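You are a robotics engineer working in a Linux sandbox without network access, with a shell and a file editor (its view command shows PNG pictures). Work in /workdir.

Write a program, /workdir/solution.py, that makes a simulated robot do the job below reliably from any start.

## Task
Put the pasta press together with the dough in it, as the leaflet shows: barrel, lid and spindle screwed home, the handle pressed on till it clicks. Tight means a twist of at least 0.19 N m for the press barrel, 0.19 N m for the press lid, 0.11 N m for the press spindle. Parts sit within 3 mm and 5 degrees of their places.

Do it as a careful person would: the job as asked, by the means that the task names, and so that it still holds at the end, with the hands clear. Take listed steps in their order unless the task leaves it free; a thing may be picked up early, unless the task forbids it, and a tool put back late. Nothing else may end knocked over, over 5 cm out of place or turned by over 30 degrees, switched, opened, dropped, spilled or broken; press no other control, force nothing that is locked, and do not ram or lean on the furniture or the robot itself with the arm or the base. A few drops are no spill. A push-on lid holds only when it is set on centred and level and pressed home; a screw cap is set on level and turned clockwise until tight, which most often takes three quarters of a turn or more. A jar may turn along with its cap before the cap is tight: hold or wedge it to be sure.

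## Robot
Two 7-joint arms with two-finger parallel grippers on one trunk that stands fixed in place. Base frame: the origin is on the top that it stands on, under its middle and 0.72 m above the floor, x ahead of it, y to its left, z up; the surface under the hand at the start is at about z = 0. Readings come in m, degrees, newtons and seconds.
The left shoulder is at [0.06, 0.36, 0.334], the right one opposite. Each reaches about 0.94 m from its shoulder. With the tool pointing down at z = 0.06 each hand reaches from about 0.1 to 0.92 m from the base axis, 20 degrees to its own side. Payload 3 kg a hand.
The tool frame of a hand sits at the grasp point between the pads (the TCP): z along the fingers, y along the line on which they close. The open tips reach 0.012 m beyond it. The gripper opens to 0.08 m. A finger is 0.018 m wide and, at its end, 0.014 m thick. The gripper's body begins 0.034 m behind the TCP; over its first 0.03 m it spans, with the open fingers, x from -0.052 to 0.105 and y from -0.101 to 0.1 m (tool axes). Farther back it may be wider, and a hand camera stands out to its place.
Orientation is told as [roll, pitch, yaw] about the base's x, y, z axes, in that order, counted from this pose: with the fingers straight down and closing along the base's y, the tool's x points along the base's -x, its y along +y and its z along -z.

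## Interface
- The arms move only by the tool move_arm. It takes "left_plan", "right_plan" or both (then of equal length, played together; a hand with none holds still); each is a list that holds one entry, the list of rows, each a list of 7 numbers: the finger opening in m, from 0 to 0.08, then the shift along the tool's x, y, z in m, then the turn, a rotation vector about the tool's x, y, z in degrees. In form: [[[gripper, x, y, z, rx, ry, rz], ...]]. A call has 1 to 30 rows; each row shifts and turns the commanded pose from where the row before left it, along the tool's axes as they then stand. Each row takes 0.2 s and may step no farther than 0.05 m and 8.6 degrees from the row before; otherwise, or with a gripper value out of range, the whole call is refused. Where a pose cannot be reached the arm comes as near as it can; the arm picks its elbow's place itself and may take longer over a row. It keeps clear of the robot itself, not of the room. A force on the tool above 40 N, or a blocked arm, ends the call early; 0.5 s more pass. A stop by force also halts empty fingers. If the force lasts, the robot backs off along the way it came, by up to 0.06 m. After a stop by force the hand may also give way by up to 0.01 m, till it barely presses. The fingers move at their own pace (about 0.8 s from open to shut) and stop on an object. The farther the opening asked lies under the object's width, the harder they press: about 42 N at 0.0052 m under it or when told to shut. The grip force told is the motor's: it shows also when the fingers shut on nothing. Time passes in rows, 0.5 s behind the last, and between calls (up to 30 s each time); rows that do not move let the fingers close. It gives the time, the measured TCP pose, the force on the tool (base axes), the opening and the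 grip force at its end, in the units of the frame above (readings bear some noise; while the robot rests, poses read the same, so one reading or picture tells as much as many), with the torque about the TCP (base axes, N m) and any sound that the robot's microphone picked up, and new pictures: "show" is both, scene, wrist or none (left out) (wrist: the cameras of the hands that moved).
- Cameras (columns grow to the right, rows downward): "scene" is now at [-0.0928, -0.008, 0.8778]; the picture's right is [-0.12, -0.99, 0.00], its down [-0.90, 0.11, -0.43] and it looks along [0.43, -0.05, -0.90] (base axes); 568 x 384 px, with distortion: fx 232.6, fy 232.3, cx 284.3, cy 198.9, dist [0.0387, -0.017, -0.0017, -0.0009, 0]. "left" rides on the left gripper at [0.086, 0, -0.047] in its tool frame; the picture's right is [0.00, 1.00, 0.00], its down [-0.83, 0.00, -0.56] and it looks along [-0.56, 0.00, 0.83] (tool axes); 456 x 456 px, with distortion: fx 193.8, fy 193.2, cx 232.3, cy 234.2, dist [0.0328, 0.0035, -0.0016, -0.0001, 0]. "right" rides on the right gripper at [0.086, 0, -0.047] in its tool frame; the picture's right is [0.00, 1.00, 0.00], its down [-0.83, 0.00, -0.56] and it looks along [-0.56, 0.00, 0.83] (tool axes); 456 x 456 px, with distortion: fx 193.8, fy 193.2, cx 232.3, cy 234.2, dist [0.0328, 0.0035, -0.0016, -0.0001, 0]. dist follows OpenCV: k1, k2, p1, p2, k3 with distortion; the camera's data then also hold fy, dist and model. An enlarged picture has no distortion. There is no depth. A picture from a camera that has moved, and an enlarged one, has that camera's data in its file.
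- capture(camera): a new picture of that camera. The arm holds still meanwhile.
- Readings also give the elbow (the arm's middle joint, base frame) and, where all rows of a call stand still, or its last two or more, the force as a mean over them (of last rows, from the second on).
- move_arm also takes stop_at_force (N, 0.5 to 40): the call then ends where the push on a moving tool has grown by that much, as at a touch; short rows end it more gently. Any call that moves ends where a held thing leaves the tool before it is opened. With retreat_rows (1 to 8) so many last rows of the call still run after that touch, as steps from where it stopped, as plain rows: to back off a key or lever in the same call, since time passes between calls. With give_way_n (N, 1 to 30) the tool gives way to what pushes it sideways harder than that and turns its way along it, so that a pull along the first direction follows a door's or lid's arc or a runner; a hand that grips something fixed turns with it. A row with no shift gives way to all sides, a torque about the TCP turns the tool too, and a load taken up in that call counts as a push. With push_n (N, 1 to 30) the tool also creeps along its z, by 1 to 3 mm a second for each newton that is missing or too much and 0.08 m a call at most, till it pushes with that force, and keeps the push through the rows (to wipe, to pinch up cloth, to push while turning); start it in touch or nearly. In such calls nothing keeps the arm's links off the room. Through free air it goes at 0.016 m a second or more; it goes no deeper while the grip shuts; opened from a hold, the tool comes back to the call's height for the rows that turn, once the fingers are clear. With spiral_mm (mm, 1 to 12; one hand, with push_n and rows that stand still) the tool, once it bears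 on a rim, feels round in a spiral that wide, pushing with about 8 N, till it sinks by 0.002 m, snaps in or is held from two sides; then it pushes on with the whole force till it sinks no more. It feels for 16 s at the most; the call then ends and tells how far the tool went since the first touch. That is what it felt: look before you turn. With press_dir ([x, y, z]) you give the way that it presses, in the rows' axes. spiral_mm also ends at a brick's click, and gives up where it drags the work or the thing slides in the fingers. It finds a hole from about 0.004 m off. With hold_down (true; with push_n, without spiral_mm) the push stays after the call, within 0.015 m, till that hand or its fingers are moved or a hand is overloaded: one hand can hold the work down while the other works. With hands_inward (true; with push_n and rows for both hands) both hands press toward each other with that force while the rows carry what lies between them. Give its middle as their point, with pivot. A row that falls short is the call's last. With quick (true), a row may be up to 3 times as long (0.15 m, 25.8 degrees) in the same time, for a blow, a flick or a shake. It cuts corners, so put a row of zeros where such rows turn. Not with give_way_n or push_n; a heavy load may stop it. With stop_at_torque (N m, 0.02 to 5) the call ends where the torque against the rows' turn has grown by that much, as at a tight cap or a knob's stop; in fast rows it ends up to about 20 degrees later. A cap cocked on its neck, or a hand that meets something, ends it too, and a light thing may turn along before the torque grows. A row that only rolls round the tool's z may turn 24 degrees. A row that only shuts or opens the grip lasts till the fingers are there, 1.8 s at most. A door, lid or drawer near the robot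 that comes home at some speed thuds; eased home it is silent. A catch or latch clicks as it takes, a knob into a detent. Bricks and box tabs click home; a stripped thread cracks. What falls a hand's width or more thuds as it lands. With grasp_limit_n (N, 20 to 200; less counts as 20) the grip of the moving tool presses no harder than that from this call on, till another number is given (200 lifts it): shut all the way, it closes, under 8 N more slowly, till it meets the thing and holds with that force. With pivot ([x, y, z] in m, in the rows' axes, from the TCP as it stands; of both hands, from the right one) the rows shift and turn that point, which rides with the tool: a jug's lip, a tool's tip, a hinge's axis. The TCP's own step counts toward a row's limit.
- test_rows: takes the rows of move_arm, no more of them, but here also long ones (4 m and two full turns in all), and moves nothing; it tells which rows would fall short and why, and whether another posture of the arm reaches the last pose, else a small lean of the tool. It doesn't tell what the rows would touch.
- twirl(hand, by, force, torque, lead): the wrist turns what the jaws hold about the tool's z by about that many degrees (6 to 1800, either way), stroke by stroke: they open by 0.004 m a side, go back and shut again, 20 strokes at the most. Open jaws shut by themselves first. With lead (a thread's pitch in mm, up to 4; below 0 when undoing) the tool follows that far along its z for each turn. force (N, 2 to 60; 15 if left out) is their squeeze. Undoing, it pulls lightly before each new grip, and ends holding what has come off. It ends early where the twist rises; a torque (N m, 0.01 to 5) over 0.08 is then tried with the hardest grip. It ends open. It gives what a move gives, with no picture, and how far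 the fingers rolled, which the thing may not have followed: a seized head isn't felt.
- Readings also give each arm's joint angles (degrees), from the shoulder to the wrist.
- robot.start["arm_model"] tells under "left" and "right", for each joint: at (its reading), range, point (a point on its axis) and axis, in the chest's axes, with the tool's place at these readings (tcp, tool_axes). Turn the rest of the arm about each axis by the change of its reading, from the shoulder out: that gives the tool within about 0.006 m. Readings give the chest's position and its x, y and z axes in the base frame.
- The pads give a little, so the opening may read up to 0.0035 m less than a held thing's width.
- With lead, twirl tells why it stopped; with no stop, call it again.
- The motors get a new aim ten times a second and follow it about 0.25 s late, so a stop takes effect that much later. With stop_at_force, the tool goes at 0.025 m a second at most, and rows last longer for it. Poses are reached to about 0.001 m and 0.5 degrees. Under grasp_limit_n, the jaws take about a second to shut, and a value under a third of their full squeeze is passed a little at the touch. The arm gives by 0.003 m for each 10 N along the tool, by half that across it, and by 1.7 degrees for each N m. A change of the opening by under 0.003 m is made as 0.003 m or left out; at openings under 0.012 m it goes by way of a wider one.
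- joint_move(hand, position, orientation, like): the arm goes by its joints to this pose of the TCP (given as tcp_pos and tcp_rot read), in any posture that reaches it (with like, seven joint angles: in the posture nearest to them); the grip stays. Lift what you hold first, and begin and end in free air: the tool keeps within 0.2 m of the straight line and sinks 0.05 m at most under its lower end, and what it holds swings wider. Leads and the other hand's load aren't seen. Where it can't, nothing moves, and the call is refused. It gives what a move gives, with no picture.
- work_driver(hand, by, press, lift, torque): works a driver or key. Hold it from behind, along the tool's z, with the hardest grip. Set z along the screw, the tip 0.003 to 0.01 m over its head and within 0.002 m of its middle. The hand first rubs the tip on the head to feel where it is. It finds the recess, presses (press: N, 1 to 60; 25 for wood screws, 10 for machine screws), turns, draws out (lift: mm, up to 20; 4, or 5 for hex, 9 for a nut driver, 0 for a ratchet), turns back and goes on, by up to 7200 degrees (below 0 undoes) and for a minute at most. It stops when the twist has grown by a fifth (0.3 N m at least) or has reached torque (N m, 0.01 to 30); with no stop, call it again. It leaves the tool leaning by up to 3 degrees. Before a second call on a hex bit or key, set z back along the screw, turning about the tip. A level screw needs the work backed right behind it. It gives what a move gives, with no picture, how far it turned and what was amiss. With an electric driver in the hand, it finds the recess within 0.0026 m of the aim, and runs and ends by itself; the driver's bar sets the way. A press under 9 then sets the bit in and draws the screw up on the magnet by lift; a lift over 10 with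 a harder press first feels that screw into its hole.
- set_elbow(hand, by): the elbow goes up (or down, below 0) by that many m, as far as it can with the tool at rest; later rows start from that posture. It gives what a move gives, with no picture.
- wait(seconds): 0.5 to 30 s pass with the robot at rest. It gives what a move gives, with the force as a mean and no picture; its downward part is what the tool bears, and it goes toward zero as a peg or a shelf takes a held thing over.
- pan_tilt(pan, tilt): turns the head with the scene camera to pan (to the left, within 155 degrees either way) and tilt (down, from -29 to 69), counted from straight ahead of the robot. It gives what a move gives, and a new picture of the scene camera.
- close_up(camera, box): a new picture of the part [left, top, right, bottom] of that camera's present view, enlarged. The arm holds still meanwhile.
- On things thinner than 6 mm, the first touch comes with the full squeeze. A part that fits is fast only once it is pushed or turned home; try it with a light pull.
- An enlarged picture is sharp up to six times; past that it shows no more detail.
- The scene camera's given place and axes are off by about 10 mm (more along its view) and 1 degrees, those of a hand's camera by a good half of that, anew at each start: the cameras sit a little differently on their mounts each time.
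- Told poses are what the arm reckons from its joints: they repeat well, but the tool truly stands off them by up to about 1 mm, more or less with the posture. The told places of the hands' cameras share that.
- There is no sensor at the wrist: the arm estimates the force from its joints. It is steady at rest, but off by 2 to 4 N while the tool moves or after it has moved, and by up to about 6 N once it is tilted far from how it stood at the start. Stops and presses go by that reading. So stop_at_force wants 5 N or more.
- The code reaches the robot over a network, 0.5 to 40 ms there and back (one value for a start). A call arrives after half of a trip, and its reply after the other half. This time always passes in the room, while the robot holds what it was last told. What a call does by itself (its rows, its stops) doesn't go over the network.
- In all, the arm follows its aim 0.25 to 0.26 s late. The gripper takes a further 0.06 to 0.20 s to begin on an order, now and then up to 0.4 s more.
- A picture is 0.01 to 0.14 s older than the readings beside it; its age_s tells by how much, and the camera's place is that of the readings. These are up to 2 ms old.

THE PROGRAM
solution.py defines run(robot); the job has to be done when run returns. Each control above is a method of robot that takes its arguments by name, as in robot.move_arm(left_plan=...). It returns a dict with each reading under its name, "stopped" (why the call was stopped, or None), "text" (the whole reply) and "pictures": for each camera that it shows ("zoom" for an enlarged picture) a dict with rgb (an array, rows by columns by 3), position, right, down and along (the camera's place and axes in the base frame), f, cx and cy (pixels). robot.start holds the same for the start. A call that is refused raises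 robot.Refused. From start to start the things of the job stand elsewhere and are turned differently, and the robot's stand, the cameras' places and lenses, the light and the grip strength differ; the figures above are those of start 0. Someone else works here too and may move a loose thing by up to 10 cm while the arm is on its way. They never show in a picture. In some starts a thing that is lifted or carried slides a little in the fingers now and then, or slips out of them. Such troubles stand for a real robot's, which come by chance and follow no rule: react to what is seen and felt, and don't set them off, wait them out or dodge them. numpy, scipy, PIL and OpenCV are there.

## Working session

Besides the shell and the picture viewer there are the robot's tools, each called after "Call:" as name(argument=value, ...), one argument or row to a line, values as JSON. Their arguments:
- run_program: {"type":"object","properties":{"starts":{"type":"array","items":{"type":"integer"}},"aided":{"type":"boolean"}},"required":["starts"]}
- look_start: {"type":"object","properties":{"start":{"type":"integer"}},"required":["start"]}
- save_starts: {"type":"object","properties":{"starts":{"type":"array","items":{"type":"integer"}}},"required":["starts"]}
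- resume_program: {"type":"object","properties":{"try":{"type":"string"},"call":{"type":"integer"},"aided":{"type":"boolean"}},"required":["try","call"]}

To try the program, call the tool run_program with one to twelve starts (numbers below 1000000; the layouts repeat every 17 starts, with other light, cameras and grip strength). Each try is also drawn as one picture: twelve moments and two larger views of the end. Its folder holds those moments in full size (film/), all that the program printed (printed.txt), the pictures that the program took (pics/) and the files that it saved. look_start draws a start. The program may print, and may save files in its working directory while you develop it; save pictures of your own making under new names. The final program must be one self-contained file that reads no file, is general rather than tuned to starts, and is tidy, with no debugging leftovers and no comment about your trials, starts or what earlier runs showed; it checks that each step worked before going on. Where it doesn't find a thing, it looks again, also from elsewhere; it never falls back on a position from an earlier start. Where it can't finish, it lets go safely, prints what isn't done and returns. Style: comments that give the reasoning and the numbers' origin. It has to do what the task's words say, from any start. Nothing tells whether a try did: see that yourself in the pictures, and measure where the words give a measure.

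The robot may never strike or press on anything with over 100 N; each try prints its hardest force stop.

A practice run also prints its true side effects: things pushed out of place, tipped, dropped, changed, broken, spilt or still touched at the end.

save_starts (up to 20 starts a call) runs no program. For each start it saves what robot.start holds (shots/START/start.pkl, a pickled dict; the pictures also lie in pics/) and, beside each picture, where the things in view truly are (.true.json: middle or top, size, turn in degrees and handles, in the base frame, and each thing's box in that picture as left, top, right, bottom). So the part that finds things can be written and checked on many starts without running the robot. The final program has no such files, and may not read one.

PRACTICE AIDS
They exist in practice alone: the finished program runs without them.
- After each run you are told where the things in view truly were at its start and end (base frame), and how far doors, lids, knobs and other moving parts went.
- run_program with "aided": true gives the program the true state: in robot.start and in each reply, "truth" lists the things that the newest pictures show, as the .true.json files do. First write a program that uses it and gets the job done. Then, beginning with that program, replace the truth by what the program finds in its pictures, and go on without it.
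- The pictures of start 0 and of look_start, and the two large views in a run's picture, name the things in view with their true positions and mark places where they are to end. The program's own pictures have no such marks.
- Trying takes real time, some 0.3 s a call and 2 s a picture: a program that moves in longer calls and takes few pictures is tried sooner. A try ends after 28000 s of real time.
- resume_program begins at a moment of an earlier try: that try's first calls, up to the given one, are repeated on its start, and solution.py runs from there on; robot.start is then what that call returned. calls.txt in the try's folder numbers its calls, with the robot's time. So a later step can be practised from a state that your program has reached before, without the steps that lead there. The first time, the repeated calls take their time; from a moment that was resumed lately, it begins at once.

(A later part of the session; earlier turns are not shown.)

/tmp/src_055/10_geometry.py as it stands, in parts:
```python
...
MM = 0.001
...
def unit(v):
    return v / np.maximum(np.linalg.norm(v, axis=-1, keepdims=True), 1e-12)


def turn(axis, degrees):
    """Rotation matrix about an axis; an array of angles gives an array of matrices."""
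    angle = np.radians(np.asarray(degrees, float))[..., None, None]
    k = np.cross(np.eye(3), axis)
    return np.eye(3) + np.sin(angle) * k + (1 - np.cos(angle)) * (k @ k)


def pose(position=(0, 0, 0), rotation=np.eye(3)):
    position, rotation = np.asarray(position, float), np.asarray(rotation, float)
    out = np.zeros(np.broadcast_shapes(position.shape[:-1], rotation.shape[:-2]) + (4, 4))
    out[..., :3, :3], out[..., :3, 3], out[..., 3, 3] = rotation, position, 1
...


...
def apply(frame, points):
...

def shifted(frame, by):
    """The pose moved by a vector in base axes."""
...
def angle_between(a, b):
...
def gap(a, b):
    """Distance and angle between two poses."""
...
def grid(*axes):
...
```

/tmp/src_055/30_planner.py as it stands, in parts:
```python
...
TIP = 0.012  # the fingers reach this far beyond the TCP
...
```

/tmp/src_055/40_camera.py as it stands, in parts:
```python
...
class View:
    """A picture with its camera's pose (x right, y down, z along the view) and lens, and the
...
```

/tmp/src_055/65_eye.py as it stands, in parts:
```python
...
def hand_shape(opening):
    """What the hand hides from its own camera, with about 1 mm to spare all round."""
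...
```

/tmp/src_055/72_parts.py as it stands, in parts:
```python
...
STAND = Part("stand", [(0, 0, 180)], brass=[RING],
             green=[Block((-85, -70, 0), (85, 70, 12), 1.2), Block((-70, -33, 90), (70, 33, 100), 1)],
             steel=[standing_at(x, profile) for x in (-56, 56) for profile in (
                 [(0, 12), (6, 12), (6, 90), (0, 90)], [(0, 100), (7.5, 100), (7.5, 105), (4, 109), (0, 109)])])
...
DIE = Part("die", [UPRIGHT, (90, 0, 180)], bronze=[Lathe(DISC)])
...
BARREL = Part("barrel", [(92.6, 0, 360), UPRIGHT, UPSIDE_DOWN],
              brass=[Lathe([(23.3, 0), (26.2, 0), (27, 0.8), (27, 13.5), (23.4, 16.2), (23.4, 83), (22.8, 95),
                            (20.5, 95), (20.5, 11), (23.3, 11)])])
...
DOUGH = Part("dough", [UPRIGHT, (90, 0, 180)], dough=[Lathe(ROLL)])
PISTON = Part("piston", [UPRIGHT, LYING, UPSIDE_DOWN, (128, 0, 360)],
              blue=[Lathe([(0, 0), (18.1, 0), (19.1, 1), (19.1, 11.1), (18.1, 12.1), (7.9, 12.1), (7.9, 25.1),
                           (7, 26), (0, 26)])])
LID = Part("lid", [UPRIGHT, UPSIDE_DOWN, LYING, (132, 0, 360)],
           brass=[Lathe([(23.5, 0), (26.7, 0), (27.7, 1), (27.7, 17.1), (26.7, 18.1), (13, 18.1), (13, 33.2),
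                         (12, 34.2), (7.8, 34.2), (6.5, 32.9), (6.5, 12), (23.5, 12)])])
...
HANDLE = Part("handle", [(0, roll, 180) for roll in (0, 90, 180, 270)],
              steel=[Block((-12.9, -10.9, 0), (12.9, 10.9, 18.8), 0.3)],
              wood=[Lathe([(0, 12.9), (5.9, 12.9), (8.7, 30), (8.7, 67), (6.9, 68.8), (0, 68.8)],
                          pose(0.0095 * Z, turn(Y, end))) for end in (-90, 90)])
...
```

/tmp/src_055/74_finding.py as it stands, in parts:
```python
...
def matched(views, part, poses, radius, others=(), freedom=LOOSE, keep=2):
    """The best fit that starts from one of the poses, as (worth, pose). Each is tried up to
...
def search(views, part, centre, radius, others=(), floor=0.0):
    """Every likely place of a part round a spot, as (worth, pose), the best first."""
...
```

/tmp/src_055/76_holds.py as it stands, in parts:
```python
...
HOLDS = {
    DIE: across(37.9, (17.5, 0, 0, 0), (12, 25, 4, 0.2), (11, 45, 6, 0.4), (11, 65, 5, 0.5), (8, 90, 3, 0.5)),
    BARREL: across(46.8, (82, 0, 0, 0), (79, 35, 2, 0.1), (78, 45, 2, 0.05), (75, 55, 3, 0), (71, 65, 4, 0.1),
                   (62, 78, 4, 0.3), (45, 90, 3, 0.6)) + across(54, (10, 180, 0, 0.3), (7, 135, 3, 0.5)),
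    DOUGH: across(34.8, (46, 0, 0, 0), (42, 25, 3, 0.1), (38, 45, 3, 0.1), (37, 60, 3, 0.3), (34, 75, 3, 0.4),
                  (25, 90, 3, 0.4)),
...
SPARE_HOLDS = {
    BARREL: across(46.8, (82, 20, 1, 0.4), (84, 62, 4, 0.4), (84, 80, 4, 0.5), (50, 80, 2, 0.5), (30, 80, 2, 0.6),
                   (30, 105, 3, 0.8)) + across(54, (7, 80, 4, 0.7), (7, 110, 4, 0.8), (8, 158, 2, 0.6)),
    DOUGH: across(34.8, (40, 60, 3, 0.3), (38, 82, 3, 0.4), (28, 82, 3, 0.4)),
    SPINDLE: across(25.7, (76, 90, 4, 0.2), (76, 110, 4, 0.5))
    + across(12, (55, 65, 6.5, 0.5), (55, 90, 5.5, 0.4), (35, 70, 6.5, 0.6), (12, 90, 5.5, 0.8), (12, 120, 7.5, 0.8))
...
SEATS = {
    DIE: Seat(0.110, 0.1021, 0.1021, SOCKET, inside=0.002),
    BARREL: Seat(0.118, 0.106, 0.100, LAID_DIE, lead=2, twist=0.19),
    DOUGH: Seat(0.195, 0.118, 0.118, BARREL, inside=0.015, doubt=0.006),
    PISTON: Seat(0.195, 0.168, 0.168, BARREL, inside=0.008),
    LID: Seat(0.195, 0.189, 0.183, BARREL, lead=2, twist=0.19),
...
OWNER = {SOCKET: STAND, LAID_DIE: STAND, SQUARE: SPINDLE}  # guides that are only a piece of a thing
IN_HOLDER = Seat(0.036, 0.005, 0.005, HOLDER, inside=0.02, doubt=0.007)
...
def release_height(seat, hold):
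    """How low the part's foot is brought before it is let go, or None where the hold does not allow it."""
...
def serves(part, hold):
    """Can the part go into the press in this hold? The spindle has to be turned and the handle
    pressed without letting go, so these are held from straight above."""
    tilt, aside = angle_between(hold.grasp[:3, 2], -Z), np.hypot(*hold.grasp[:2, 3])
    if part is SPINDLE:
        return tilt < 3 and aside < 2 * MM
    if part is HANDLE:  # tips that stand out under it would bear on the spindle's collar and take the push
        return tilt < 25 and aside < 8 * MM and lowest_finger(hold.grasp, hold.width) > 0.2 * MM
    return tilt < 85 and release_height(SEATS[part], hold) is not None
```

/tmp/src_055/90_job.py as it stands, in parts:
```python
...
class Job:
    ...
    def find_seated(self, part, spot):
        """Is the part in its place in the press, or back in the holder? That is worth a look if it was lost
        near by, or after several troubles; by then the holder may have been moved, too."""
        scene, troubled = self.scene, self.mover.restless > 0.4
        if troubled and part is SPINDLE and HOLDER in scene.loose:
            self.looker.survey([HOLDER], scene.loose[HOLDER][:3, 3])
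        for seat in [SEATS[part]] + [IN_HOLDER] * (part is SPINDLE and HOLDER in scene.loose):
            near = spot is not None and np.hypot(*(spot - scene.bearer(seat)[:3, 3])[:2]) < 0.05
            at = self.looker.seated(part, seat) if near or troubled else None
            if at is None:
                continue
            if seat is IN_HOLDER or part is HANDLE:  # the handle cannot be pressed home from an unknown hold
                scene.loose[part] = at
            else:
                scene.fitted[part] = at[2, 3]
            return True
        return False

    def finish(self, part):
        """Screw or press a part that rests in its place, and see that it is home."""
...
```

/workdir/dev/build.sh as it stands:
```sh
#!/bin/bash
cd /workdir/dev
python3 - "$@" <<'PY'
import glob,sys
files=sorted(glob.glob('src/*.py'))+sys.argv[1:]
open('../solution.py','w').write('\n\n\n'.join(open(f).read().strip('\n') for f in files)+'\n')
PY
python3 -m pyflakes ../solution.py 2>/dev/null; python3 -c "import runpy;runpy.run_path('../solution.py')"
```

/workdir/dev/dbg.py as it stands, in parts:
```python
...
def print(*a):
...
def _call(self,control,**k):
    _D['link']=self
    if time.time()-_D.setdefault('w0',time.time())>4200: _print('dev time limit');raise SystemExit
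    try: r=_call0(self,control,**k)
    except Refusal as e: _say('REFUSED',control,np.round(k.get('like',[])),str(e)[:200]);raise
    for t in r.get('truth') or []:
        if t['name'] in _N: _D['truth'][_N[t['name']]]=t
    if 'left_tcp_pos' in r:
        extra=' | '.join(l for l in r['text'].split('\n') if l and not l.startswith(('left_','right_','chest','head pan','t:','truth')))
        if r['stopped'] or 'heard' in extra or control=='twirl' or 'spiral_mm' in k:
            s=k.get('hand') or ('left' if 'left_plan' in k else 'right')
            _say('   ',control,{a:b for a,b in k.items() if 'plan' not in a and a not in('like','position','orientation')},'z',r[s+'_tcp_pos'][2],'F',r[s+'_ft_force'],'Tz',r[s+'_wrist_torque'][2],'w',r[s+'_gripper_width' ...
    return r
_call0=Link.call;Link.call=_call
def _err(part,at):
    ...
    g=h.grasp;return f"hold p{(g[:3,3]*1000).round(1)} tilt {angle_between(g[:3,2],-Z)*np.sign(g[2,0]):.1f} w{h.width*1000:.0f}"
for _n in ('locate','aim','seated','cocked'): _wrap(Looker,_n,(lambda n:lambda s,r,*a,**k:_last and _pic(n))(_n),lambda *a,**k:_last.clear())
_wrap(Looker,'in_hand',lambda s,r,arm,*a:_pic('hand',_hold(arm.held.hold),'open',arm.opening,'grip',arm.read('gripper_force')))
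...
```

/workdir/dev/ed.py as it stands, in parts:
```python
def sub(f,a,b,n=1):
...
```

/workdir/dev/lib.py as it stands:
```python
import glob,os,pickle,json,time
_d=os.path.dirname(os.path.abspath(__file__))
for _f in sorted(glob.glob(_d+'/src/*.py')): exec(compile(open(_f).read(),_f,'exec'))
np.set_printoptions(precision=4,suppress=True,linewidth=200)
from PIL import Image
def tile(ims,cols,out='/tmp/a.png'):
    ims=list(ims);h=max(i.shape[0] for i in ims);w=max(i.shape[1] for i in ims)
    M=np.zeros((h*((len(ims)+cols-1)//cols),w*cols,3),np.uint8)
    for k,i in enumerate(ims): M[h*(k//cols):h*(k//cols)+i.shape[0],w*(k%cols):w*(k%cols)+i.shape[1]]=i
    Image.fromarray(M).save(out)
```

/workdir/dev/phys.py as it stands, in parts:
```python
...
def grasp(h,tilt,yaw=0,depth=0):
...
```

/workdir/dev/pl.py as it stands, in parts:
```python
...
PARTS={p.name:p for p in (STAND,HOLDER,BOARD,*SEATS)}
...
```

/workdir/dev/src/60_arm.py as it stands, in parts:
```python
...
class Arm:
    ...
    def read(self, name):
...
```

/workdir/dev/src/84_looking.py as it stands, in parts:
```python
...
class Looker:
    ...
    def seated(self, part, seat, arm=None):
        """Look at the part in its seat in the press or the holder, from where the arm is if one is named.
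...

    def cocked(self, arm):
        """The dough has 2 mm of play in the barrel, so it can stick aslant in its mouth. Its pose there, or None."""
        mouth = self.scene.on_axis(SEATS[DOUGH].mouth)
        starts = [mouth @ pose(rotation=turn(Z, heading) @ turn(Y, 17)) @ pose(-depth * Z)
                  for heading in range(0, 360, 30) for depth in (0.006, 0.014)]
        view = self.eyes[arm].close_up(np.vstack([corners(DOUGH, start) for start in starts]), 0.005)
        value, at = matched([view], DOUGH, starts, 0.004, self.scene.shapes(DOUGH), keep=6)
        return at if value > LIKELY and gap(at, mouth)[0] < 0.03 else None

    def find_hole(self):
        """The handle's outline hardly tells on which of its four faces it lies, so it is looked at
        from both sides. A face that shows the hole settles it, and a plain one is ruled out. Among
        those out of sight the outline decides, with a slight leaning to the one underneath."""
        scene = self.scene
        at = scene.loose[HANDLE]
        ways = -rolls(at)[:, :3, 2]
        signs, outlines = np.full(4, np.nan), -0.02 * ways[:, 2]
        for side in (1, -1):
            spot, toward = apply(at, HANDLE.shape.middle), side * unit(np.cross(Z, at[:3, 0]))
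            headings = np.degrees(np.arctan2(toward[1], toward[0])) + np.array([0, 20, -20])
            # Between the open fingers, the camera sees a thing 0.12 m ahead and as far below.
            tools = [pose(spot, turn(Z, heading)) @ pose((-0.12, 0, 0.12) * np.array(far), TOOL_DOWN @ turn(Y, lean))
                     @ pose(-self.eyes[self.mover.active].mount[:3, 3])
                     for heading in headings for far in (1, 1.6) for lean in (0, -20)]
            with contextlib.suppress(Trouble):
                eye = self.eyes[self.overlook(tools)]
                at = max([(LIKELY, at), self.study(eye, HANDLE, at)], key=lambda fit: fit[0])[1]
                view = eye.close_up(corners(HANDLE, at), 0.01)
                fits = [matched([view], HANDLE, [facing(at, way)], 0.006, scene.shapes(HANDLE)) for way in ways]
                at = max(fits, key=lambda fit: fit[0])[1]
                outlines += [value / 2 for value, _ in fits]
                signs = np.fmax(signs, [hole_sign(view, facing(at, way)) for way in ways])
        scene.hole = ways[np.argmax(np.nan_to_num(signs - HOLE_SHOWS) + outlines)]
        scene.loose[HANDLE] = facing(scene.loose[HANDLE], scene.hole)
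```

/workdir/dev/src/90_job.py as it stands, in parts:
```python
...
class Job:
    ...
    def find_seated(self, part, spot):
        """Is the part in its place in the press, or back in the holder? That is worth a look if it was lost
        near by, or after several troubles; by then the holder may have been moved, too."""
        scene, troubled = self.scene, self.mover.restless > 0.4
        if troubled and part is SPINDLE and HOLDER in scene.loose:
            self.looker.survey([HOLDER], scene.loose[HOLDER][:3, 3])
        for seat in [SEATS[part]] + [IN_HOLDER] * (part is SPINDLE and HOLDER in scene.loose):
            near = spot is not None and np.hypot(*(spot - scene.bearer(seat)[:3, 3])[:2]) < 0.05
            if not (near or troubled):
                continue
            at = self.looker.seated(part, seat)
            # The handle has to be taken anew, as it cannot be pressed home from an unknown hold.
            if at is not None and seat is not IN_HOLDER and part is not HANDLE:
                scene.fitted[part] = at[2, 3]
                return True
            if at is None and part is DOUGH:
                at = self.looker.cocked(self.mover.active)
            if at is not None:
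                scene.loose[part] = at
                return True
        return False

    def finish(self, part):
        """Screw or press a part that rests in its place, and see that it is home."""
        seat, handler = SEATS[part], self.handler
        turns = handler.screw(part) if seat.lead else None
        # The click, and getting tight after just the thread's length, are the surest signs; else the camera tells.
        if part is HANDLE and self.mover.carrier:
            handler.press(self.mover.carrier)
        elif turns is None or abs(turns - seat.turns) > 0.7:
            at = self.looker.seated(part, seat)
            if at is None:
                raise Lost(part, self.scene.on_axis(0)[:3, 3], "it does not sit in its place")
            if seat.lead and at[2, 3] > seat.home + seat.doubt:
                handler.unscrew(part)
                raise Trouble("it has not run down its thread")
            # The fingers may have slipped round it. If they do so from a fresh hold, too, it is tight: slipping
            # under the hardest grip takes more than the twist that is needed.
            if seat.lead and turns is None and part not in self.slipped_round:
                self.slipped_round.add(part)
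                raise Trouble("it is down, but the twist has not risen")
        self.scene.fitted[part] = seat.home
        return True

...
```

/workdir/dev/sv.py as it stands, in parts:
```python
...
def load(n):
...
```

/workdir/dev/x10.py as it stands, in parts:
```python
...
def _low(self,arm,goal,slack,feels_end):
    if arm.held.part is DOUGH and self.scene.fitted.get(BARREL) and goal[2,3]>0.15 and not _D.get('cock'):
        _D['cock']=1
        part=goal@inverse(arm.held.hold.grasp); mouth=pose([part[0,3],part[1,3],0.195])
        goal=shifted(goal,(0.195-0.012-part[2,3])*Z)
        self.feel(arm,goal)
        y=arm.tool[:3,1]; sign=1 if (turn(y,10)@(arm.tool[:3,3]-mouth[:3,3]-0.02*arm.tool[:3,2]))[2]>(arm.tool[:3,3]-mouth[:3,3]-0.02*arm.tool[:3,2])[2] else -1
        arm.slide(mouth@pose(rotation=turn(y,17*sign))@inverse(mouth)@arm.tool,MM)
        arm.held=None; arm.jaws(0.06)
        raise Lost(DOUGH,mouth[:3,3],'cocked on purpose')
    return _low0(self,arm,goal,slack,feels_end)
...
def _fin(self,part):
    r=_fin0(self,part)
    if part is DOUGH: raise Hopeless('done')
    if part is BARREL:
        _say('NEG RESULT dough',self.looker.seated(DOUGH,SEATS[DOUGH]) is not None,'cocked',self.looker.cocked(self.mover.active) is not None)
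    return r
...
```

```bash
cd /workdir/dev; cat > /tmp/p5.py <<'E'
from ed import *
f='src/76_holds.py'
sub(f,'''    return tilt < 85 and release_height(SEATS[part], hold) is not None
''','''    # A part that has slid until its axis is at the edge of the pads rocks there, and cannot be lined up.
    pads = apply(hold.grasp, grid((-0.009, 0.009), [0], (-0.005, TIP))) @ unit(np.cross(hold.grasp[:3, 1], Z))
    firm = min(pads.max(), -pads.min()) > 4 * MM
    return firm and tilt < 85 and release_height(SEATS[part], hold) is not None
''')
E
PYTHONPATH=. python3 /tmp/p5.py; ./build.sh; cat > q.py <<'E'
from pl import *
import pickle
for p in (DIE,BARREL,DOUGH,PISTON,LID):
    print(p.name,[int(serves(p,h))-int(angle_between(h.grasp[:3,2],-Z)<85 and release_height(SEATS[p],h) is not None) for h in HOLDS[p]+SPARE_HOLDS.get(p,[])])
E
./py q.py; sed -n 1,12p pl.py | cut -c1-200; sed -n 47p dbg.py; grep -n "pkl" *.py | cut -c1-110 | head
```

```text
die [0, 0, 0, 0, 0, 0, 0, 0, 0]
barrel [0, 0, 0, 0, 0, 0, 0, 0, 0, 0, 0, 0, 0, 0, 0, 0, 0, 0, 0, 0, 0, 0, 0, 0, 0, 0, 0, 0, 0, 0, 0, 0, 0, 0]
dough [0, 0, 0, 0, 0, 0, 0, 0, 0, 0, 0, 0, 0, 0, 0, 0, 0]
piston [0, 0, 0, 0, 0, 0, 0, 0, 0, 0, 0, 0, 0, 0, 0, 0, 0]
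lid [0, 0, 0, 0, 0, 0, 0, 0, 0, 0, 0]
from lib import *
import sys
PARTS={p.name:p for p in (STAND,HOLDER,BOARD,*SEATS)}
class FakeArm:
    def __init__(s,side): s.side=side;s.joints=PARKED;s.held=None;s.opening=WIDE
    tool=property(lambda s:tool_poses(s.side,s.joints)[0])
def world(f):
    d=pickle.load(open(f,'rb'));sc=Scene();sc.loose={PARTS[k]:v for k,v in d['loose'].items()};sc.fitted={PARTS[k]:v for k,v in d.get('fitted',{}).items()};sc.rough=d['rough']
    m=Mover.__new__(Mover);m.scene=sc;m.arms=[FakeArm(s) for s in SHOULDER];m.floor=0;m.shunned={a:[] for a in m.arms};m.mishaps=[];m.active=None;m.restless=0;m.chance=np.random.default_rng(0)
    return m
def plan_pic(m,c=None,r=0.3,n=500):
    sc=m.scene;c=sc.loose[STAND][:2,3] if c is None else c
    pickle.dump(dict(rgb=view.rgb,f=view.f,centre=view.centre,camera=view.camera,cast=view.cast,tool=view.own[0][1],opening=2*view.own[0][0].solids[1].frame[1,3],part=part.name,at=at,poses=poses,freedom=freedom,others=[(nm[id(s)],a) for s,a in others],truth={k.name:v for k,v in _D['truth'].items()}),open(name+'.pkl','wb'))
allplan.py:4:    f=sorted(glob.glob(f'../runs/*_start{s}/scene.pkl'))[-1];m=world(f);sc=m.scene;line=[]
ba.py:3:D=pickle.load(open('../runs/006_start0/log.pkl','rb'));L=D['log']
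ba.py:75:mounts=pickle.load(open('mounts0.pkl','rb'))
bench.py:6:    f=F[rng.integers(len(F))];m=world(f'../runs/{f}/scene.pkl');sc=m.scene;p=PARTS[names[rng.intege
bench.py:20:        tag=f'/tmp/b_{sys.argv[1]}_{int(time.time())%10000}.pkl';pickle.dump(dict(loose={p.name:a 
c1.py:14:pickle.dump(rows,open('/tmp/rows.pkl','wb'))
c4.py:2:M=pickle.load(open('mounts0.pkl','rb'))
cl.py:2:if not os.path.exists('close0.pkl'):
cl.py:3:    D=pickle.load(open('../runs/006_start0/log.pkl','rb'));NOM=pose([0.0857,0,-0.0475],Rotation.from_m
cl.py:4:    F=pickle.load(open('fingers0.pkl','rb'));M={}
```

```bash
cd /workdir/dev; grep -n "def load\|def view_of\|View(" lib.py *.py | head -6; grep -n "class View" -A14 src/40_camera.py | cut -c1-130; grep -n "View(" src/65_eye.py
```

```text
ba.py:15:        v=View(e['zoom'],told_tool(e['r'],e['side'])@side_mount[e['side']])
ba.py:49:            v=View(e['zoom'],tool@mounts[e['side']])
ba.py:80:def views(n): return [View(e['zoom'],told_tool(e['r'],e['side'])@mounts[e['side']]) for e in L if e['name']==n]
cl.py:7:        M[s]=inverse(fit_fingers([View(F[k]['zoom'],NOM) for k in (i,i+1)],Shape(Wire(np.vstack([f,f*[1,-1,1]]))),np.eye(4))[0])@NOM
cl.py:10:def views(n): return [View(z,tool@M[s],[(hand_shape(.08),tool)],CAST[s]) for name,s,tool,z in LL if name==n]
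collect1.py:37:        v=View(pic,told_camera(pic));u=v.project(X);w=rad/v.pixel_size(X)
10:class View:
11-    """A picture with its camera's pose (x right, y down, z along the view) and lens, and the
12-    robot's own parts that stand in it, as (shape, pose)."""
13-
14-    def __init__(self, picture, camera, own=(), cast=(0, 0)):
15-        self.rgb = np.asarray(picture["rgb"])
16-        self.camera, self.own, self.cast = camera, own, cast
17-        self.f = np.array([picture["f"], picture.get("fy", picture["f"])])
18-        self.centre = np.array([picture["cx"], picture["cy"]])
19-        self.dist = np.array(picture.get("dist", np.zeros(5)))
20-        self.size = np.array(self.rgb.shape[1::-1])
21-        self.eye = camera[:3, 3]
22-        self.kept = {}
23-
24-    def project(self, points):
38:        return View(picture, arm.tool @ self.mount, [(hand_shape(arm.opening), arm.tool), *load], self.cast)
```

```bash
cd /workdir/dev; cat > q.py <<'E'
from pl import *
import pickle,glob
P={p.name:p for p in [*PARTS.values(),*OWNER]}
for f in sorted(glob.glob('../runs/055_start11909/d*seated_dough.pkl')):
    d=pickle.load(open(f,'rb'))
    v=View(dict(rgb=d['rgb'],f=d['f'][0],cx=d['centre'][0],cy=d['centre'][1]),d['camera'],[(hand_shape(d['opening']),d['tool'])],d['cast'])
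    others=[(P[n].shape,a) for n,a in d['others']]
    st=[a for n,a in d['others'] if n==STAND.name][0]
    mouth=shifted(st,0.195*Z)
    starts=[mouth@pose(rotation=turn(Z,h)@turn(Y,17))@pose(-k*Z) for h in range(0,360,30) for k in (0.006,0.014)]
    w,at=matched([v],DOUGH,starts,0.004,others,keep=6)
    print(f[-24:],round(w,2),apply(at,DOUGH.shape.middle).round(4),round(angle_between(at[:3,2],Z)),gap(at,mouth)[0].round(4))
E
./py q.py
```

```text
09/d027_seated_dough.pkl 0.34 [ 0.355  -0.1246  0.2074] 20 0.0121
09/d029_seated_dough.pkl 0.37 [ 0.3535 -0.1226  0.2052] 17 0.0146
09/d031_seated_dough.pkl 0.59 [ 0.3531 -0.1219  0.2084] 19 0.0126
09/d033_seated_dough.pkl 0.58 [ 0.3533 -0.1224  0.2088] 20 0.012
09/d036_seated_dough.pkl 0.22 [ 0.354  -0.1245  0.2035] 19 0.0159
09/d037_seated_dough.pkl 0.35 [ 0.3572 -0.1235  0.2149] 17 0.0061
09/d039_seated_dough.pkl 0.36 [ 0.3534 -0.1226  0.205 ] 17 0.0147
09/d040_seated_dough.pkl 0.41 [ 0.3521 -0.1204  0.2049] 20 0.0161
09/d041_seated_dough.pkl 0.32 [ 0.3563 -0.1226  0.205 ] 18 0.0151
09/d052_seated_dough.pkl 0.31 [ 0.3551 -0.1237  0.2153] 19 0.0063
09/d053_seated_dough.pkl 0.29 [ 0.3595 -0.1246  0.2149] 18 0.007
09/d054_seated_dough.pkl 0.43 [ 0.3565 -0.1218  0.2047] 19 0.0157
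```

```bash
cd /workdir/dev; sed -i 's/turn(y,17\*sign)/turn(y,27*sign)/; s/0.195-0.012-part/0.195-0.010-part/' x10.py; python3 - <<'E'
s=open('x10.py').read()
a=s.index("    if part is BARREL:"); b=s.index("    return r\nJob.finish")
open('x10.py','w').write(s[:a]+s[b:])
E
./build.sh dbg.py x10.py
```

```text
(no output)
```

Call:
run_program(
  starts=[11909,11900,11903,11911],
  aided=true,
)

```text
start 11909: the program ran to its end; ended at 361 s after 207 calls; force stops 0; side effects: none; picture: runs/057_start11909/film.png
truly, at the start (base frame, m): pasta press stand middle [0.355, -0.122, 0.055], turned -97.0 degrees; bronze pasta die middle [0.116, -0.082, 0.008], turned 179.0 degrees; pasta dough middle [0.504, 0.034, 0.021], turned 79.0 degrees; press piston middle [0.28, 0.048, 0.013], turned 179.0 degrees; press barrel middle [0.189, 0.063, 0.026], turned -3.0 degrees; press lid middle [0.167, -0.241, 0.017], turned -64.0 degrees; press spindle middle [0.226, -0.061, 0.01], turned -148.0 degrees; press handle middle [0.48, -0.131, 0.01], turned -96.0 degrees; pasta press leaflet middle [0.641, -0.155, 0.118], turned -91.0 degrees; spindle holder middle [0.36, -0.28, 0.018], turned -90.0 degrees; dough board middle [0.418, 0.03, 0.005], turned -94.0 degrees; drip pan middle [0.428, -0.49, 0.013], turned -90.0 degrees; drying rod middle [0.35, 0.209, 0.017], turned -90.0 degrees; drying rod middle [0.345, 0.169, 0.017], turned -90.0 degrees; drying rod middle [0.348, 0.249, 0.017], turned -90.0 degrees
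truly, at the end (base frame, m): pasta press stand middle [0.355, -0.122, 0.055], turned -98.0 degrees; bronze pasta die middle [0.355, -0.122, 0.11], turned -111.0 degrees; pasta dough middle [0.356, -0.12, 0.143], turned 153.0 degrees; press piston middle [0.28, 0.048, 0.013], turned 179.0 degrees; press barrel middle [0.355, -0.122, 0.148], turned -4.0 degrees; press lid middle [0.167, -0.241, 0.017], turned -64.0 degrees; press spindle middle [0.226, -0.061, 0.01], turned -148.0 degrees; press handle middle [0.48, -0.131, 0.01], turned -96.0 degrees
Stopped: done.
Not done: dough, piston, lid, spindle, handle

start 11900: the program ran to its end; ended at 371 s after 246 calls; force stops 0; side effects: none; picture: runs/057_start11900/film.png
truly, at the start (base frame, m): pasta press stand middle [0.389, -0.037, 0.055], turned -11.0 degrees; bronze pasta die middle [0.307, 0.162, 0.008], turned 10.0 degrees; pasta dough middle [0.444, 0.216, 0.025], turned -94.0 degrees; press piston middle [0.247, 0.04, 0.013], turned 76.0 degrees; press barrel middle [0.184, 0.125, 0.026], turned 20.0 degrees; press lid middle [0.218, -0.228, 0.017], turned 100.0 degrees; press spindle middle [0.505, -0.192, 0.011], turned 117.0 degrees; press handle middle [0.179, -0.098, 0.01], turned 156.0 degrees; pasta press leaflet middle [0.643, 0.084, 0.118], turned -92.0 degrees; spindle holder middle [0.36, -0.18, 0.018], turned -90.0 degrees; drip pan middle [0.428, -0.39, 0.013], turned -90.0 degrees
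truly, at the end (base frame, m): pasta press stand middle [0.389, -0.037, 0.055], turned -12.0 degrees; bronze pasta die middle [0.389, -0.036, 0.11], turned 32.0 degrees; pasta dough middle [0.386, -0.037, 0.143], turned -130.0 degrees; press piston middle [0.247, 0.04, 0.013], turned 76.0 degrees; press barrel middle [0.389, -0.037, 0.148], turned 34.0 degrees; press lid middle [0.218, -0.228, 0.017], turned 100.0 degrees; press spindle middle [0.505, -0.192, 0.011], turned 117.0 degrees; press handle middle [0.179, -0.098, 0.01], turned 156.0 degrees
Stopped: done.
Not done: dough, piston, lid, spindle, handle

start 11903: the program ran to its end; ended at 500 s after 258 calls; force stops 0; side effects: none; picture: runs/057_start11903/film.png
truly, at the start (base frame, m): pasta press stand middle [0.353, 0.007, 0.055], turned -93.0 degrees; bronze pasta die middle [0.27, -0.211, 0.008], turned 174.0 degrees; pasta dough middle [0.471, 0.093, 0.025], turned -87.0 degrees; press piston middle [0.229, 0.083, 0.013], turned 67.0 degrees; press barrel middle [0.108, 0.083, 0.026], turned -52.0 degrees; press lid middle [0.199, -0.219, 0.017], turned -75.0 degrees; press spindle middle [0.453, -0.055, 0.016], turned -36.0 degrees; press handle middle [0.14, -0.064, 0.01], turned 8.0 degrees; pasta press leaflet middle [0.64, 0.034, 0.118], turned -93.0 degrees; drying rod middle [0.35, 0.309, 0.017], turned -90.0 degrees; drying rod middle [0.348, 0.349, 0.017], turned -90.0 degrees; drying rod middle [0.355, 0.389, 0.017], turned -90.0 degrees; drying rod middle [0.345, 0.269, 0.017], turned -90.0 degrees; drying rod middle [0.351, 0.429, 0.017], turned -90.0 degrees; rod rest middle [0.35, 0.388, 0.01], turned -90.0 degrees; dough board middle [0.42,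 0.16, 0.005], turned -86.0 degrees
truly, at the end (base frame, m): pasta press stand middle [0.353, 0.007, 0.055], turned -94.0 degrees; bronze pasta die middle [0.353, 0.008, 0.11], turned -136.0 degrees; pasta dough middle [0.351, 0.008, 0.143], turned -38.0 degrees; press piston middle [0.229, 0.083, 0.013], turned 67.0 degrees; press barrel middle [0.353, 0.007, 0.148], turned 85.0 degrees; press lid middle [0.199, -0.219, 0.017], turned -75.0 degrees; press spindle middle [0.454, -0.053, 0.016], turned 26.0 degrees; press handle middle [0.14, -0.064, 0.01], turned 8.0 degrees
Stopped: done.
Not done: dough, piston, lid, spindle, handle

start 11911: the program ran to its end; ended at 349 s after 214 calls; force stops 0; side effects: none; picture: runs/057_start11911/film.png
truly, at the start (base frame, m): pasta press stand middle [0.41, -0.016, 0.055], turned 17.0 degrees; bronze pasta die middle [0.311, 0.132, 0.008], turned 132.0 degrees; pasta dough middle [0.385, 0.212, 0.025], turned -48.0 degrees; press piston middle [0.185, 0.216, 0.013], turned -79.0 degrees; press barrel middle [0.224, 0.106, 0.026], turned -102.0 degrees; press lid middle [0.173, -0.083, 0.017], turned 135.0 degrees; press spindle middle [0.192, -0.179, 0.011], turned 78.0 degrees; press handle middle [0.268, -0.034, 0.01], turned 86.0 degrees; spindle holder middle [0.36, -0.18, 0.018], turned -90.0 degrees; pasta press leaflet middle [0.651, 0.002, 0.118], turned -89.0 degrees; drying rod middle [0.35, 0.309, 0.017], turned -90.0 degrees; drying rod middle [0.345, 0.269, 0.017], turned -90.0 degrees; drying rod middle [0.348, 0.349, 0.017], turned -90.0 degrees; drying rod middle [0.355, 0.389, 0.017], turned -90.0 degrees; dough board middle [0.42, 0.16, 0.005], turned -86.0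 degrees; drip pan middle [0.428, -0.39, 0.013], turned -90.0 degrees
truly, at the end (base frame, m): pasta press stand middle [0.41, -0.016, 0.055], turned 16.0 degrees; bronze pasta die middle [0.41, -0.015, 0.11], turned 103.0 degrees; pasta dough middle [0.408, -0.017, 0.143], turned -43.0 degrees; press piston middle [0.185, 0.216, 0.013], turned -79.0 degrees; press barrel middle [0.41, -0.016, 0.148], turned 2.0 degrees; press lid middle [0.173, -0.083, 0.017], turned 135.0 degrees; press spindle middle [0.192, -0.179, 0.011], turned 78.0 degrees; press handle middle [0.268, -0.034, 0.01], turned 86.0 degrees
Stopped: done.
Not done: dough, piston, lid, spindle, handle
```

```bash
cd /workdir/dev; for s in 11909 11900 11903 11911; do echo "== $s"; W=150 ./lg 57 $s '>>>|cocked|seated_dough|grip dough' 10; done
```

```text
== 11909
[323] grip dough asked 0.032 open 0.0316 N 1.9
[348] >>> dough: cocked on purpose
[355] d028_seated_dough w 0.71 at [ 0.3576 -0.1207 0.1157] tilt 1.1 yaw 83 err [ 1.3 -0.3 -2.3] true 180/153
[355] d029_seated_dough w 0.71 at [ 0.3574 -0.1209 0.1157] tilt 1.3 yaw 83 err [ 1.3 -0.4 -2.3] true 180/153
[355] >>> Stopped: done.
[361] >>> Not done: dough, piston, lid, spindle, handle
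== 11900
[342] grip dough asked 0.0312 open 0.0306 N 1.9
[361] >>> dough: cocked on purpose
[366] d034_seated_dough w 0.50 at [ 0.3857 -0.0358 0.1201] tilt 0.7 yaw 170 err [-0.5 1.4 2.1] true 0/-130
[366] d035_seated_dough w 0.50 at [ 0.3857 -0.0358 0.1202] tilt 0.6 yaw 170 err [-0.5 1.4 2.2] true 0/-130
[366] >>> Stopped: done.
[371] >>> Not done: dough, piston, lid, spindle, handle
== 11903
[230] >>> barrel: the barrel has slid in the fingers
[425] >>> dough: the dough is not where it was
[466] grip dough asked 0.0318 open 0.0308 N 3.3
[487] >>> dough: cocked on purpose
[495] d035_seated_dough w 0.64 at [0.35 0.0083 0.1172] tilt 1.0 yaw 87 err [-0.6 0.4 -0.8] true 0/-38
[495] d036_seated_dough w 0.63 at [0.3517 0.0089 0.117 ] tilt 1.3 yaw 87 err [ 0.2 0.7 -1. ] true 0/-38
[495] >>> Stopped: done.
[500] >>> Not done: dough, piston, lid, spindle, handle
== 11911
[315] grip dough asked 0.0318 open 0.0321 N 2.2
[337] >>> dough: cocked on purpose
[344] d036_seated_dough w 0.43 at [ 0.4078 -0.018 0.1155] tilt 0.5 yaw 16 err [-0.4 -0.8 -2.5] true 0/-43
[344] d037_seated_dough w 0.44 at [ 0.4075 -0.0183 0.1155] tilt 0.7 yaw 16 err [-0.6 -1. -2.5] true 0/-43
[344] >>> Stopped: done.
[349] >>> Not done: dough, piston, lid, spindle, handle
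```

```bash
cd /workdir/dev; cat > /tmp/p6.py <<'E'
from ed import *
f='src/84_looking.py'
s=open(f).read()
a=s.index("    def cocked(self, arm):"); b=s.index("    def find_hole(self):")
open(f,'w').write(s[:a]+s[b:])
f='src/90_job.py'
s=open(f).read()
a=s.index("            if not (near or troubled):"); b=s.index("    def finish(")
open(f,'w').write(s[:a]+'''            at = self.looker.seated(part, seat) if near or troubled else None
            if at is None:
                continue
            if seat is IN_HOLDER or part is HANDLE:  # the handle cannot be pressed home from an unknown hold
                scene.loose[part] = at
            else:
                scene.fitted[part] = at[2, 3]
            return True
        return False

'''+s[b:])
E
PYTHONPATH=. python3 /tmp/p6.py; sed -i "s/,'seated','cocked')/,'seated')/" dbg.py; diff -r /tmp/src_055 src | grep '^[<>]' | cut -c1-140; for s in 11900 11902 11903 11906 11908 11910 11911 11912 11913 11915 11916; do echo "== $s: $(W=100 ./lg 55 $s '>>>' 14 | grep -v together | sed 's/>>> //' | tr '\n' ';')"; done
```

```text
>         self.cut_short = False  # the last call, for whatever reason
<         if self.held and not self.gripping:
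>         self.cut_short = bool(stopped)
>         if self.held and not self.gripping and not any(self.grips_after_all() for _ in range(3)):
>             self.jaws(self.opening + 0.008)  # what may still touch the pads is not to be dragged along
>     def grips_after_all(self):
>         """A grip on something soft slackens to 1 N, and its reading wavers by half of that."""
>         self.link.call("wait", seconds=0.5)
>         return self.gripping
> 
<     gripping = property(lambda self: self.squeeze > 0.5 and self.opening > 3 * MM)
>     gripping = property(lambda self: self.squeeze > 0.35 and self.opening > 3 * MM)  # empty jaws read up to 0.3 N
<                 return self.leg(self.joints, end) if 10 < left < span - 1 and self.link.reading["stopped"] else True
>                 return self.leg(self.joints, end) if 10 < left < span - 1 and self.cut_short else True
<     return tilt < 85 and release_height(SEATS[part], hold) is not None
>     # A part that has slid until its axis is at the edge of the pads rocks there, and cannot be lined up.
>     pads = apply(hold.grasp, grid((-0.009, 0.009), [0], (-0.005, TIP))) @ unit(np.cross(hold.grasp[:3, 1], Z))
>     firm = min(pads.max(), -pads.min()) > 4 * MM
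>     return firm and tilt < 85 and release_height(SEATS[part], hold) is not None
<             if not arm.link.reading["stopped"]:
>             if not arm.cut_short:
== 11900: [112] die: the die is not where it was;[552] spindle: the spindle has slipped out of the fingers;
== 11902: [118] die: the die is not where it was;
== 11903: [202] barrel: the barrel has slid in the fingers;
== 11906: [952] spindle: the spindle does not go in;
== 11908: [586] spindle: the spindle has slipped out of the fingers;
== 11910: [126] die: the die is not where it was;[279] barrel: the barrel does not go in;[302] barrel: the barrel does not sit straight;[355] barrel: the barrel has slipped out of the fingers;[366] barrel: the barrel does not sit straight;[796] barrel: it has not run down its thread;[1021] lid: the lid has slipped out of the fingers;
== 11911: 
== 11912: [876] handle: the handle is not where it was;
== 11913: 
== 11915: [241] barrel: the barrel has slid in the fingers;
== 11916: [873] handle: the handle has slipped out of the fingers;
```

```bash
cd /workdir/dev; W=175 ./seg 55 11910 262 900 70 | grep -v "saf: 6\|FIRST\|NEXT\|aim_" | sed -E 's/press_dir: \[[^]]*\]//; s/ open .*//; s/ w47//; s/\{hand: [a-z]*, by: /by /; s/force: 25, //; s/ F \[[^]]*\]//' | cut -c1-160 | head -36
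```

```text
[264] d020_hand_barrel w 0.51 at [ 0.4059 -0.0506 0.1227] tilt 1.4 yaw -114 hold p[-11.8 -1.5 42.7] tilt -81.1
[267] d021_hand_barrel w 0.50 at [ 0.4067 -0.0508 0.122 ] tilt 1.0 yaw -113 hold p[-11.7 -1.5 42.6] tilt -80.8
[278] {push_n: 8, spiral_mm: 3, } z 0.151 Tz -0.15 w 0.0461 grip 39.8 the right 
[279] lowered [ 0.1 -2.4 3.1]
[279] >>> barrel: the barrel does not go in
[280] {saf: 12} z 0.1515 Tz -0.42 w 0.0461 grip 39.6  touch
[281] d022_hand_barrel w 0.56 at [ 0.41 -0.0083 0.1731] tilt 14.0 yaw -99 hold p[-10.2 -0.6 45.9] tilt -74.8
[286] d024_hand_barrel w 0.62 at [ 0.4073 -0.0479 0.1429] tilt 0.3 yaw -99 hold p[-9.7 -0.4 46.4] tilt -74.5
[289] d025_hand_barrel w 0.63 at [ 0.4056 -0.0479 0.123 ] tilt 0.2 yaw -99 hold p[-9. -0.1 46.8] tilt -74.4
[291] d026_hand_barrel w 0.63 at [ 0.4068 -0.0478 0.1231] tilt 0.2 yaw -99 hold p[-8.9 -0.1 46.8] tilt -74.4
[294] lowered [ 0. -0.4 2.9]
[302] d027_seated_barrel w 0.66 at [ 0.4068 -0.0518 0.1056] tilt 0.2 yaw 171 
[302] SCREWED barrel None
[302] >>> barrel: the barrel does not sit straight
[305] d028_seated_barrel w 0.63 at [ 0.4068 -0.0522 0.1057] tilt 0.1 yaw 171 
[316] barrel [ 0.4049 -0.0522 0.1527] tilt 0 
[339] d029_locate_barrel w 0.55 at [ 0.3843 -0.0613 0.1009] tilt 1.3 yaw -0 
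[345] d030_locate_barrel w 0.65 at [ 0.4065 -0.0511 0.1051] tilt 0.2 yaw 0 
[353] grip barrel asked 0.0
[355] {} z 0.225 Tz -0.04 w 0.0275 grip 0.1  the held thing left the tool
[355] >>> barrel: the barrel has slipped out of the fingers
[361] d031_seated_barrel w 0.56 at [ 0.4056 -0.051 0.1054] tilt 0.1 yaw 171 
[366] d032_seated_barrel w 0.66 at [ 0.4052 -0.0529 0.1055] tilt 0.2 yaw 171 
[366] SCREWED barrel None
[366] >>> barrel: the barrel does not sit straight
[369] d033_seated_barrel w 0.62 at [ 0.4055 -0.0533 0.1059] tilt 0.2 yaw 171 
[378] barrel [ 0.4043 -0.0546 0.1535] tilt 0 
[402] d034_locate_barrel w 0.55 at [ 0.3907 -0.041 0.1024] tilt 1.5 yaw 0 
[408] d035_locate_barrel w 0.65 at [ 0.4052 -0.0517 0.1057] tilt 0.0 yaw -0 
[412] grip barrel asked 0.0
[414] d036_hand_barrel w 0.66 at [ 0.4055 -0.052 0.1449] tilt 1.2 yaw 135 hold p[-1.8 0.2 81.5] tilt -35.9
[415] d037_hand_barrel w 0.67 at [ 0.4202 -0.0588 0.1671] tilt 0.3 yaw 141 hold p[-1.7 0.2 81.5] tilt -35.8
[419] d039_hand_barrel w 0.66 at [ 0.4055 -0.0516 0.1427] tilt 0.5 yaw 141 hold p[-1.8 0.1 81.5] tilt -35.9
[423] d041_hand_barrel w 0.63 at [ 0.4055 -0.0517 0.1231] tilt 0.1 yaw 141 hold p[-2. 0.1 81.5] tilt -36.1
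[425] d043_hand_barrel w 0.64 at [ 0.4065 -0.0521 0.1241] tilt 0.1 yaw 141 hold p[-2. 0.1 81.5] tilt -36.1
[429] lowered [-1.5 1. -1.2]
```

```bash
cd /workdir/dev; W=175 ./seg 55 11906 925 985 40 | grep -v "FIRST\|NEXT" | sed -E 's/press_dir: \[[^]]*\]//; s/ open .*//; s/\{hand: [a-z]*, by: /by /; s/force: 25, //' | cut -c1-160 | head -24
```

```text
[927] d075_hand_spindle w 0.38 at [ 0.3594 -0.6312 0.0409] tilt 0.2 yaw -60 hold p[ 6.2 -0.1 78.5] tilt 75.3 w26
[932] {saf: 6} z 0.1123 F [1.7, -0.2, -0.2] Tz -0.24 w 0.0251 grip 34.6  touch
[933] {saf: 6} z 0.1123 F [1.5, -0.4, -0.3] Tz -0.21 w 0.0251 grip 33.6  touch
[950] {push_n: 8, spiral_mm: 3, } z 0.1109 F [1.5, -0.9, 7.7] Tz -0.09 w 0.0251 grip 33.8 the right
[952] {saf: 6} z 0.1109 F [1.0, -1.4, 0.9] Tz -0.14 w 0.0248 grip 34.1  touch
[952] lowered [-0.4 2.8 27.5] F [ 1. -1.4 0.9]
[952] >>> spindle: the spindle does not go in
[956] d076_hand_spindle w 0.08 at [ 0.4001 -0.7061 0.0794] tilt 19.9 yaw -60 hold p[ 4.7 -0.1 75.5] tilt 82.7 w26
[956] d077_aim_holder w 0.75 at [ 0.3589 -0.6302 -0.0003] tilt 0.0 yaw -0 
[960] d078_hand_spindle w 0.44 at [ 0.3582 -0.6294 0.0616] tilt 1.0 yaw -60 hold p[ 4.7 -0.1 75.5] tilt 81.8 w26
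[960] d079_aim_holder w 0.79 at [ 0.3593 -0.6298 -0.0002] tilt 0.0 yaw 1 
[964] d080_hand_spindle w 0.44 at [ 0.3587 -0.6297 0.0414] tilt 0.1 yaw -60 hold p[ 4.8 -0.1 75.7] tilt 81.7 w26
[968] d081_hand_spindle w 0.44 at [ 0.3586 -0.6298 0.0406] tilt 0.1 yaw -60 hold p[ 4.8 -0.1 75.8] tilt 81.8 w26
[973] lowered [-0. 0.3 -0. ] F [ 1.1 -1. -0.7]
[985] d082_locate_spindle w 0.39 at [ 0.3604 -0.6314 0.0037] tilt 0.9 yaw -60 
```

```bash
cd /workdir/dev; W=260 ./seg 55 11910 426 905 70 | grep -v "FIRST\|NEXT" | sed -E 's/press_dir: \[[^]]*\]//; s/ open .*//; s/ w47//; s/\{hand: ([a-z]*), by: /\1 by /; s/force: 25, //; s/ F \[[^]]*\]//; s/lead: 2, torque: 0.37//' | cut -c1-200 | head -30; W=130 ./seg 55 11910 240 292 70 | grep aim_
```

```text
[428] {saf: 6} z 0.1872 Tz 0.17 w 0.0467 grip 41.7  touch
[429] {saf: 6} z 0.1872 Tz 0.16 w 0.0467 grip 40.8  touch
[429] lowered [-1.5 1. -1.2]
[436] d045_seated_barrel w 0.59 at [ 0.4056 -0.0506 0.1061] tilt 0.1 yaw 171 
[479] twirl left by 1800, } z 0.1864 Tz -0.02 w 0.071 grip 0.0 fingers rolled: 313.0 | strokes: 5 | stopped: the twist at the wrist rose to the torque asked for
[492] twirl left by 1800, } z 0.1862 Tz 0.07 w 0.071 grip 0.2 fingers rolled: 1.0 | strokes: 2 | stopped: the twist at the wrist rose to the torque asked for
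[495] SCREWED barrel 0.8722222222222222
[500] d046_seated_barrel w 0.59 at [ 0.4057 -0.0517 0.1046] tilt 0.1 yaw 171 
[504] d047_seated_barrel w 0.58 at [ 0.4057 -0.0508 0.1041] tilt 0.1 yaw 171 
[585] twirl left by -1800, lead: -2, torque: 1.0} z 0.1904 Tz 0.02 w 0.0701 grip 0.1 fingers rolled: -950.0 | strokes: 6
[654] twirl left by -1800, lead: -2, torque: 1.0} z 0.1947 Tz -0.02 w 0.0701 grip 0.0 fingers rolled: -720.0 | strokes: 5
[724] twirl left by -1800, lead: -2, torque: 1.0} z 0.1976 Tz 0.02 w 0.0701 grip 0.1 fingers rolled: -720.0 | strokes: 5
[793] twirl left by -1800, lead: -2, torque: 1.0} z 0.2014 Tz -0.04 w 0.0701 grip 0.1 fingers rolled: -720.0 | strokes: 5
[796] >>> barrel: it has not run down its thread
[808] d048_seated_barrel w 0.63 at [ 0.4051 -0.0513 0.1059] tilt 0.2 yaw 171 
[872] twirl left by 1800, } z 0.1844 Tz -0.13 w 0.071 grip 0.0 fingers rolled: 604.0 | strokes: 6 | stopped: the twist at the wrist rose to the torque asked for
[886] twirl left by 1800, } z 0.1842 Tz -0.02 w 0.071 grip 0.0 fingers rolled: 15.0 | strokes: 2 | stopped: the twist at the wrist rose to the torque asked for
[889] SCREWED barrel 1.7194444444444446
[892] d049_seated_barrel w 0.53 at [ 0.4054 -0.0504 0.1025] tilt 0.0 yaw 171 
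[902] d050_locate_dough w 0.82 at [ 0.1414 -0.0637 -0.0003] tilt 0.3 yaw -0 
[252] d017_aim_ring w 0.64 at [ 0.4066 -0.0513 -0.0008] tilt 0.0 yaw 171 
[281] d023_aim_ring w 0.52 at [ 0.4067 -0.0478 0.0002] tilt 0.0 yaw 171 
```

```bash
cd /workdir/runs; python3 - <<'E'
import glob,re,numpy as np,collections
z=collections.defaultdict(list);t=collections.defaultdict(list)
for f in sorted(glob.glob('0[45]*_start*/log.txt')):
    for l in open(f):
        m=re.search(r'_(?:seated|in_press)_(barrel|lid|spindle) w ([\d.]+) at \[ *(\S+) +(\S+) +(\S+?) *\]',l)
        if m and float(m[2])>0.4: z[m[1]].append(float(m[5])*1000)
        m=re.search(r'SCREWED (\w+) (\S+)',l)
        if m: t[m[1]].append((None if m[2]=='None' else round(float(m[2]),1),f[:14]))
for k,v in z.items(): print(k,len(v),np.sort(v).round(1)[[0,1,2,3,4,5,6,len(v)//2,-4,-3,-2,-1]] if len(v)>8 else v)
for k,v in t.items():
    n={'spindle':4.0}.get(k,3.0)
    print(k,len(v),[(a,b[1:]) for a,b in v if a is None or abs(a-n)>0.7])
E
grep -h "twirl" 055_start11910/log.txt | tail -5 | sed -E 's/ +/ /g; s/\{[^}]*\}//' | cut -c1-170
```

```text
barrel 80 [102.5 104.1 104.6 105.2 105.4 105.4 105.4 106.  106.6 106.6 106.7 106.8]
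lid 62 [182.7 188.  188.1 188.1 188.2 188.2 188.2 188.8 189.2 189.2 189.4 191.5]
spindle 6 [190.8, 4.8999999999999995, 3.8, 3.0, 3.4, 6.1000000000000005]
barrel 74 [(None, '55_start11910'), (None, '55_start11910'), (0.9, '55_start11910'), (1.7, '55_start11910')]
lid 61 [(4.3, '55_start11910')]
spindle 58 [(None, '49_start8508/')]
[886 c157] twirl  z 0.1842 F [-0.1, 1.2, 0.8] Tz -0.02 w 0.071 grip 0.0 fingers rolled: 15.0 | strokes: 2 | stopped: the twist at the wrist rose to the torque asked for
[1175 c187] twirl  z 0.2024 F [-1.1, -2.2, 0.7] Tz -0.03 w 0.0698 grip 0.0 fingers rolled: 960.0 | strokes: 6
[1233 c187] twirl  z 0.1995 F [1.8, -0.4, 0.2] Tz 0.06 w 0.0698 grip 0.0 fingers rolled: 597.0 | strokes: 6 | stopped: the twist at the wrist rose to the torque asked for
[1396 c224] twirl  z 0.2726 F [-3.1, 1.5, 0.5] Tz -0.18 w 0.041 grip 0.1 fingers rolled: 950.0 | strokes: 6
[1444 c224] twirl  z 0.2675 F [-1.1, 1.4, -1.8] Tz -0.05 w 0.0406 grip 0.1 fingers rolled: 492.0 | strokes: 5 | stopped: the twist at the wrist rose to the torque asked f
```

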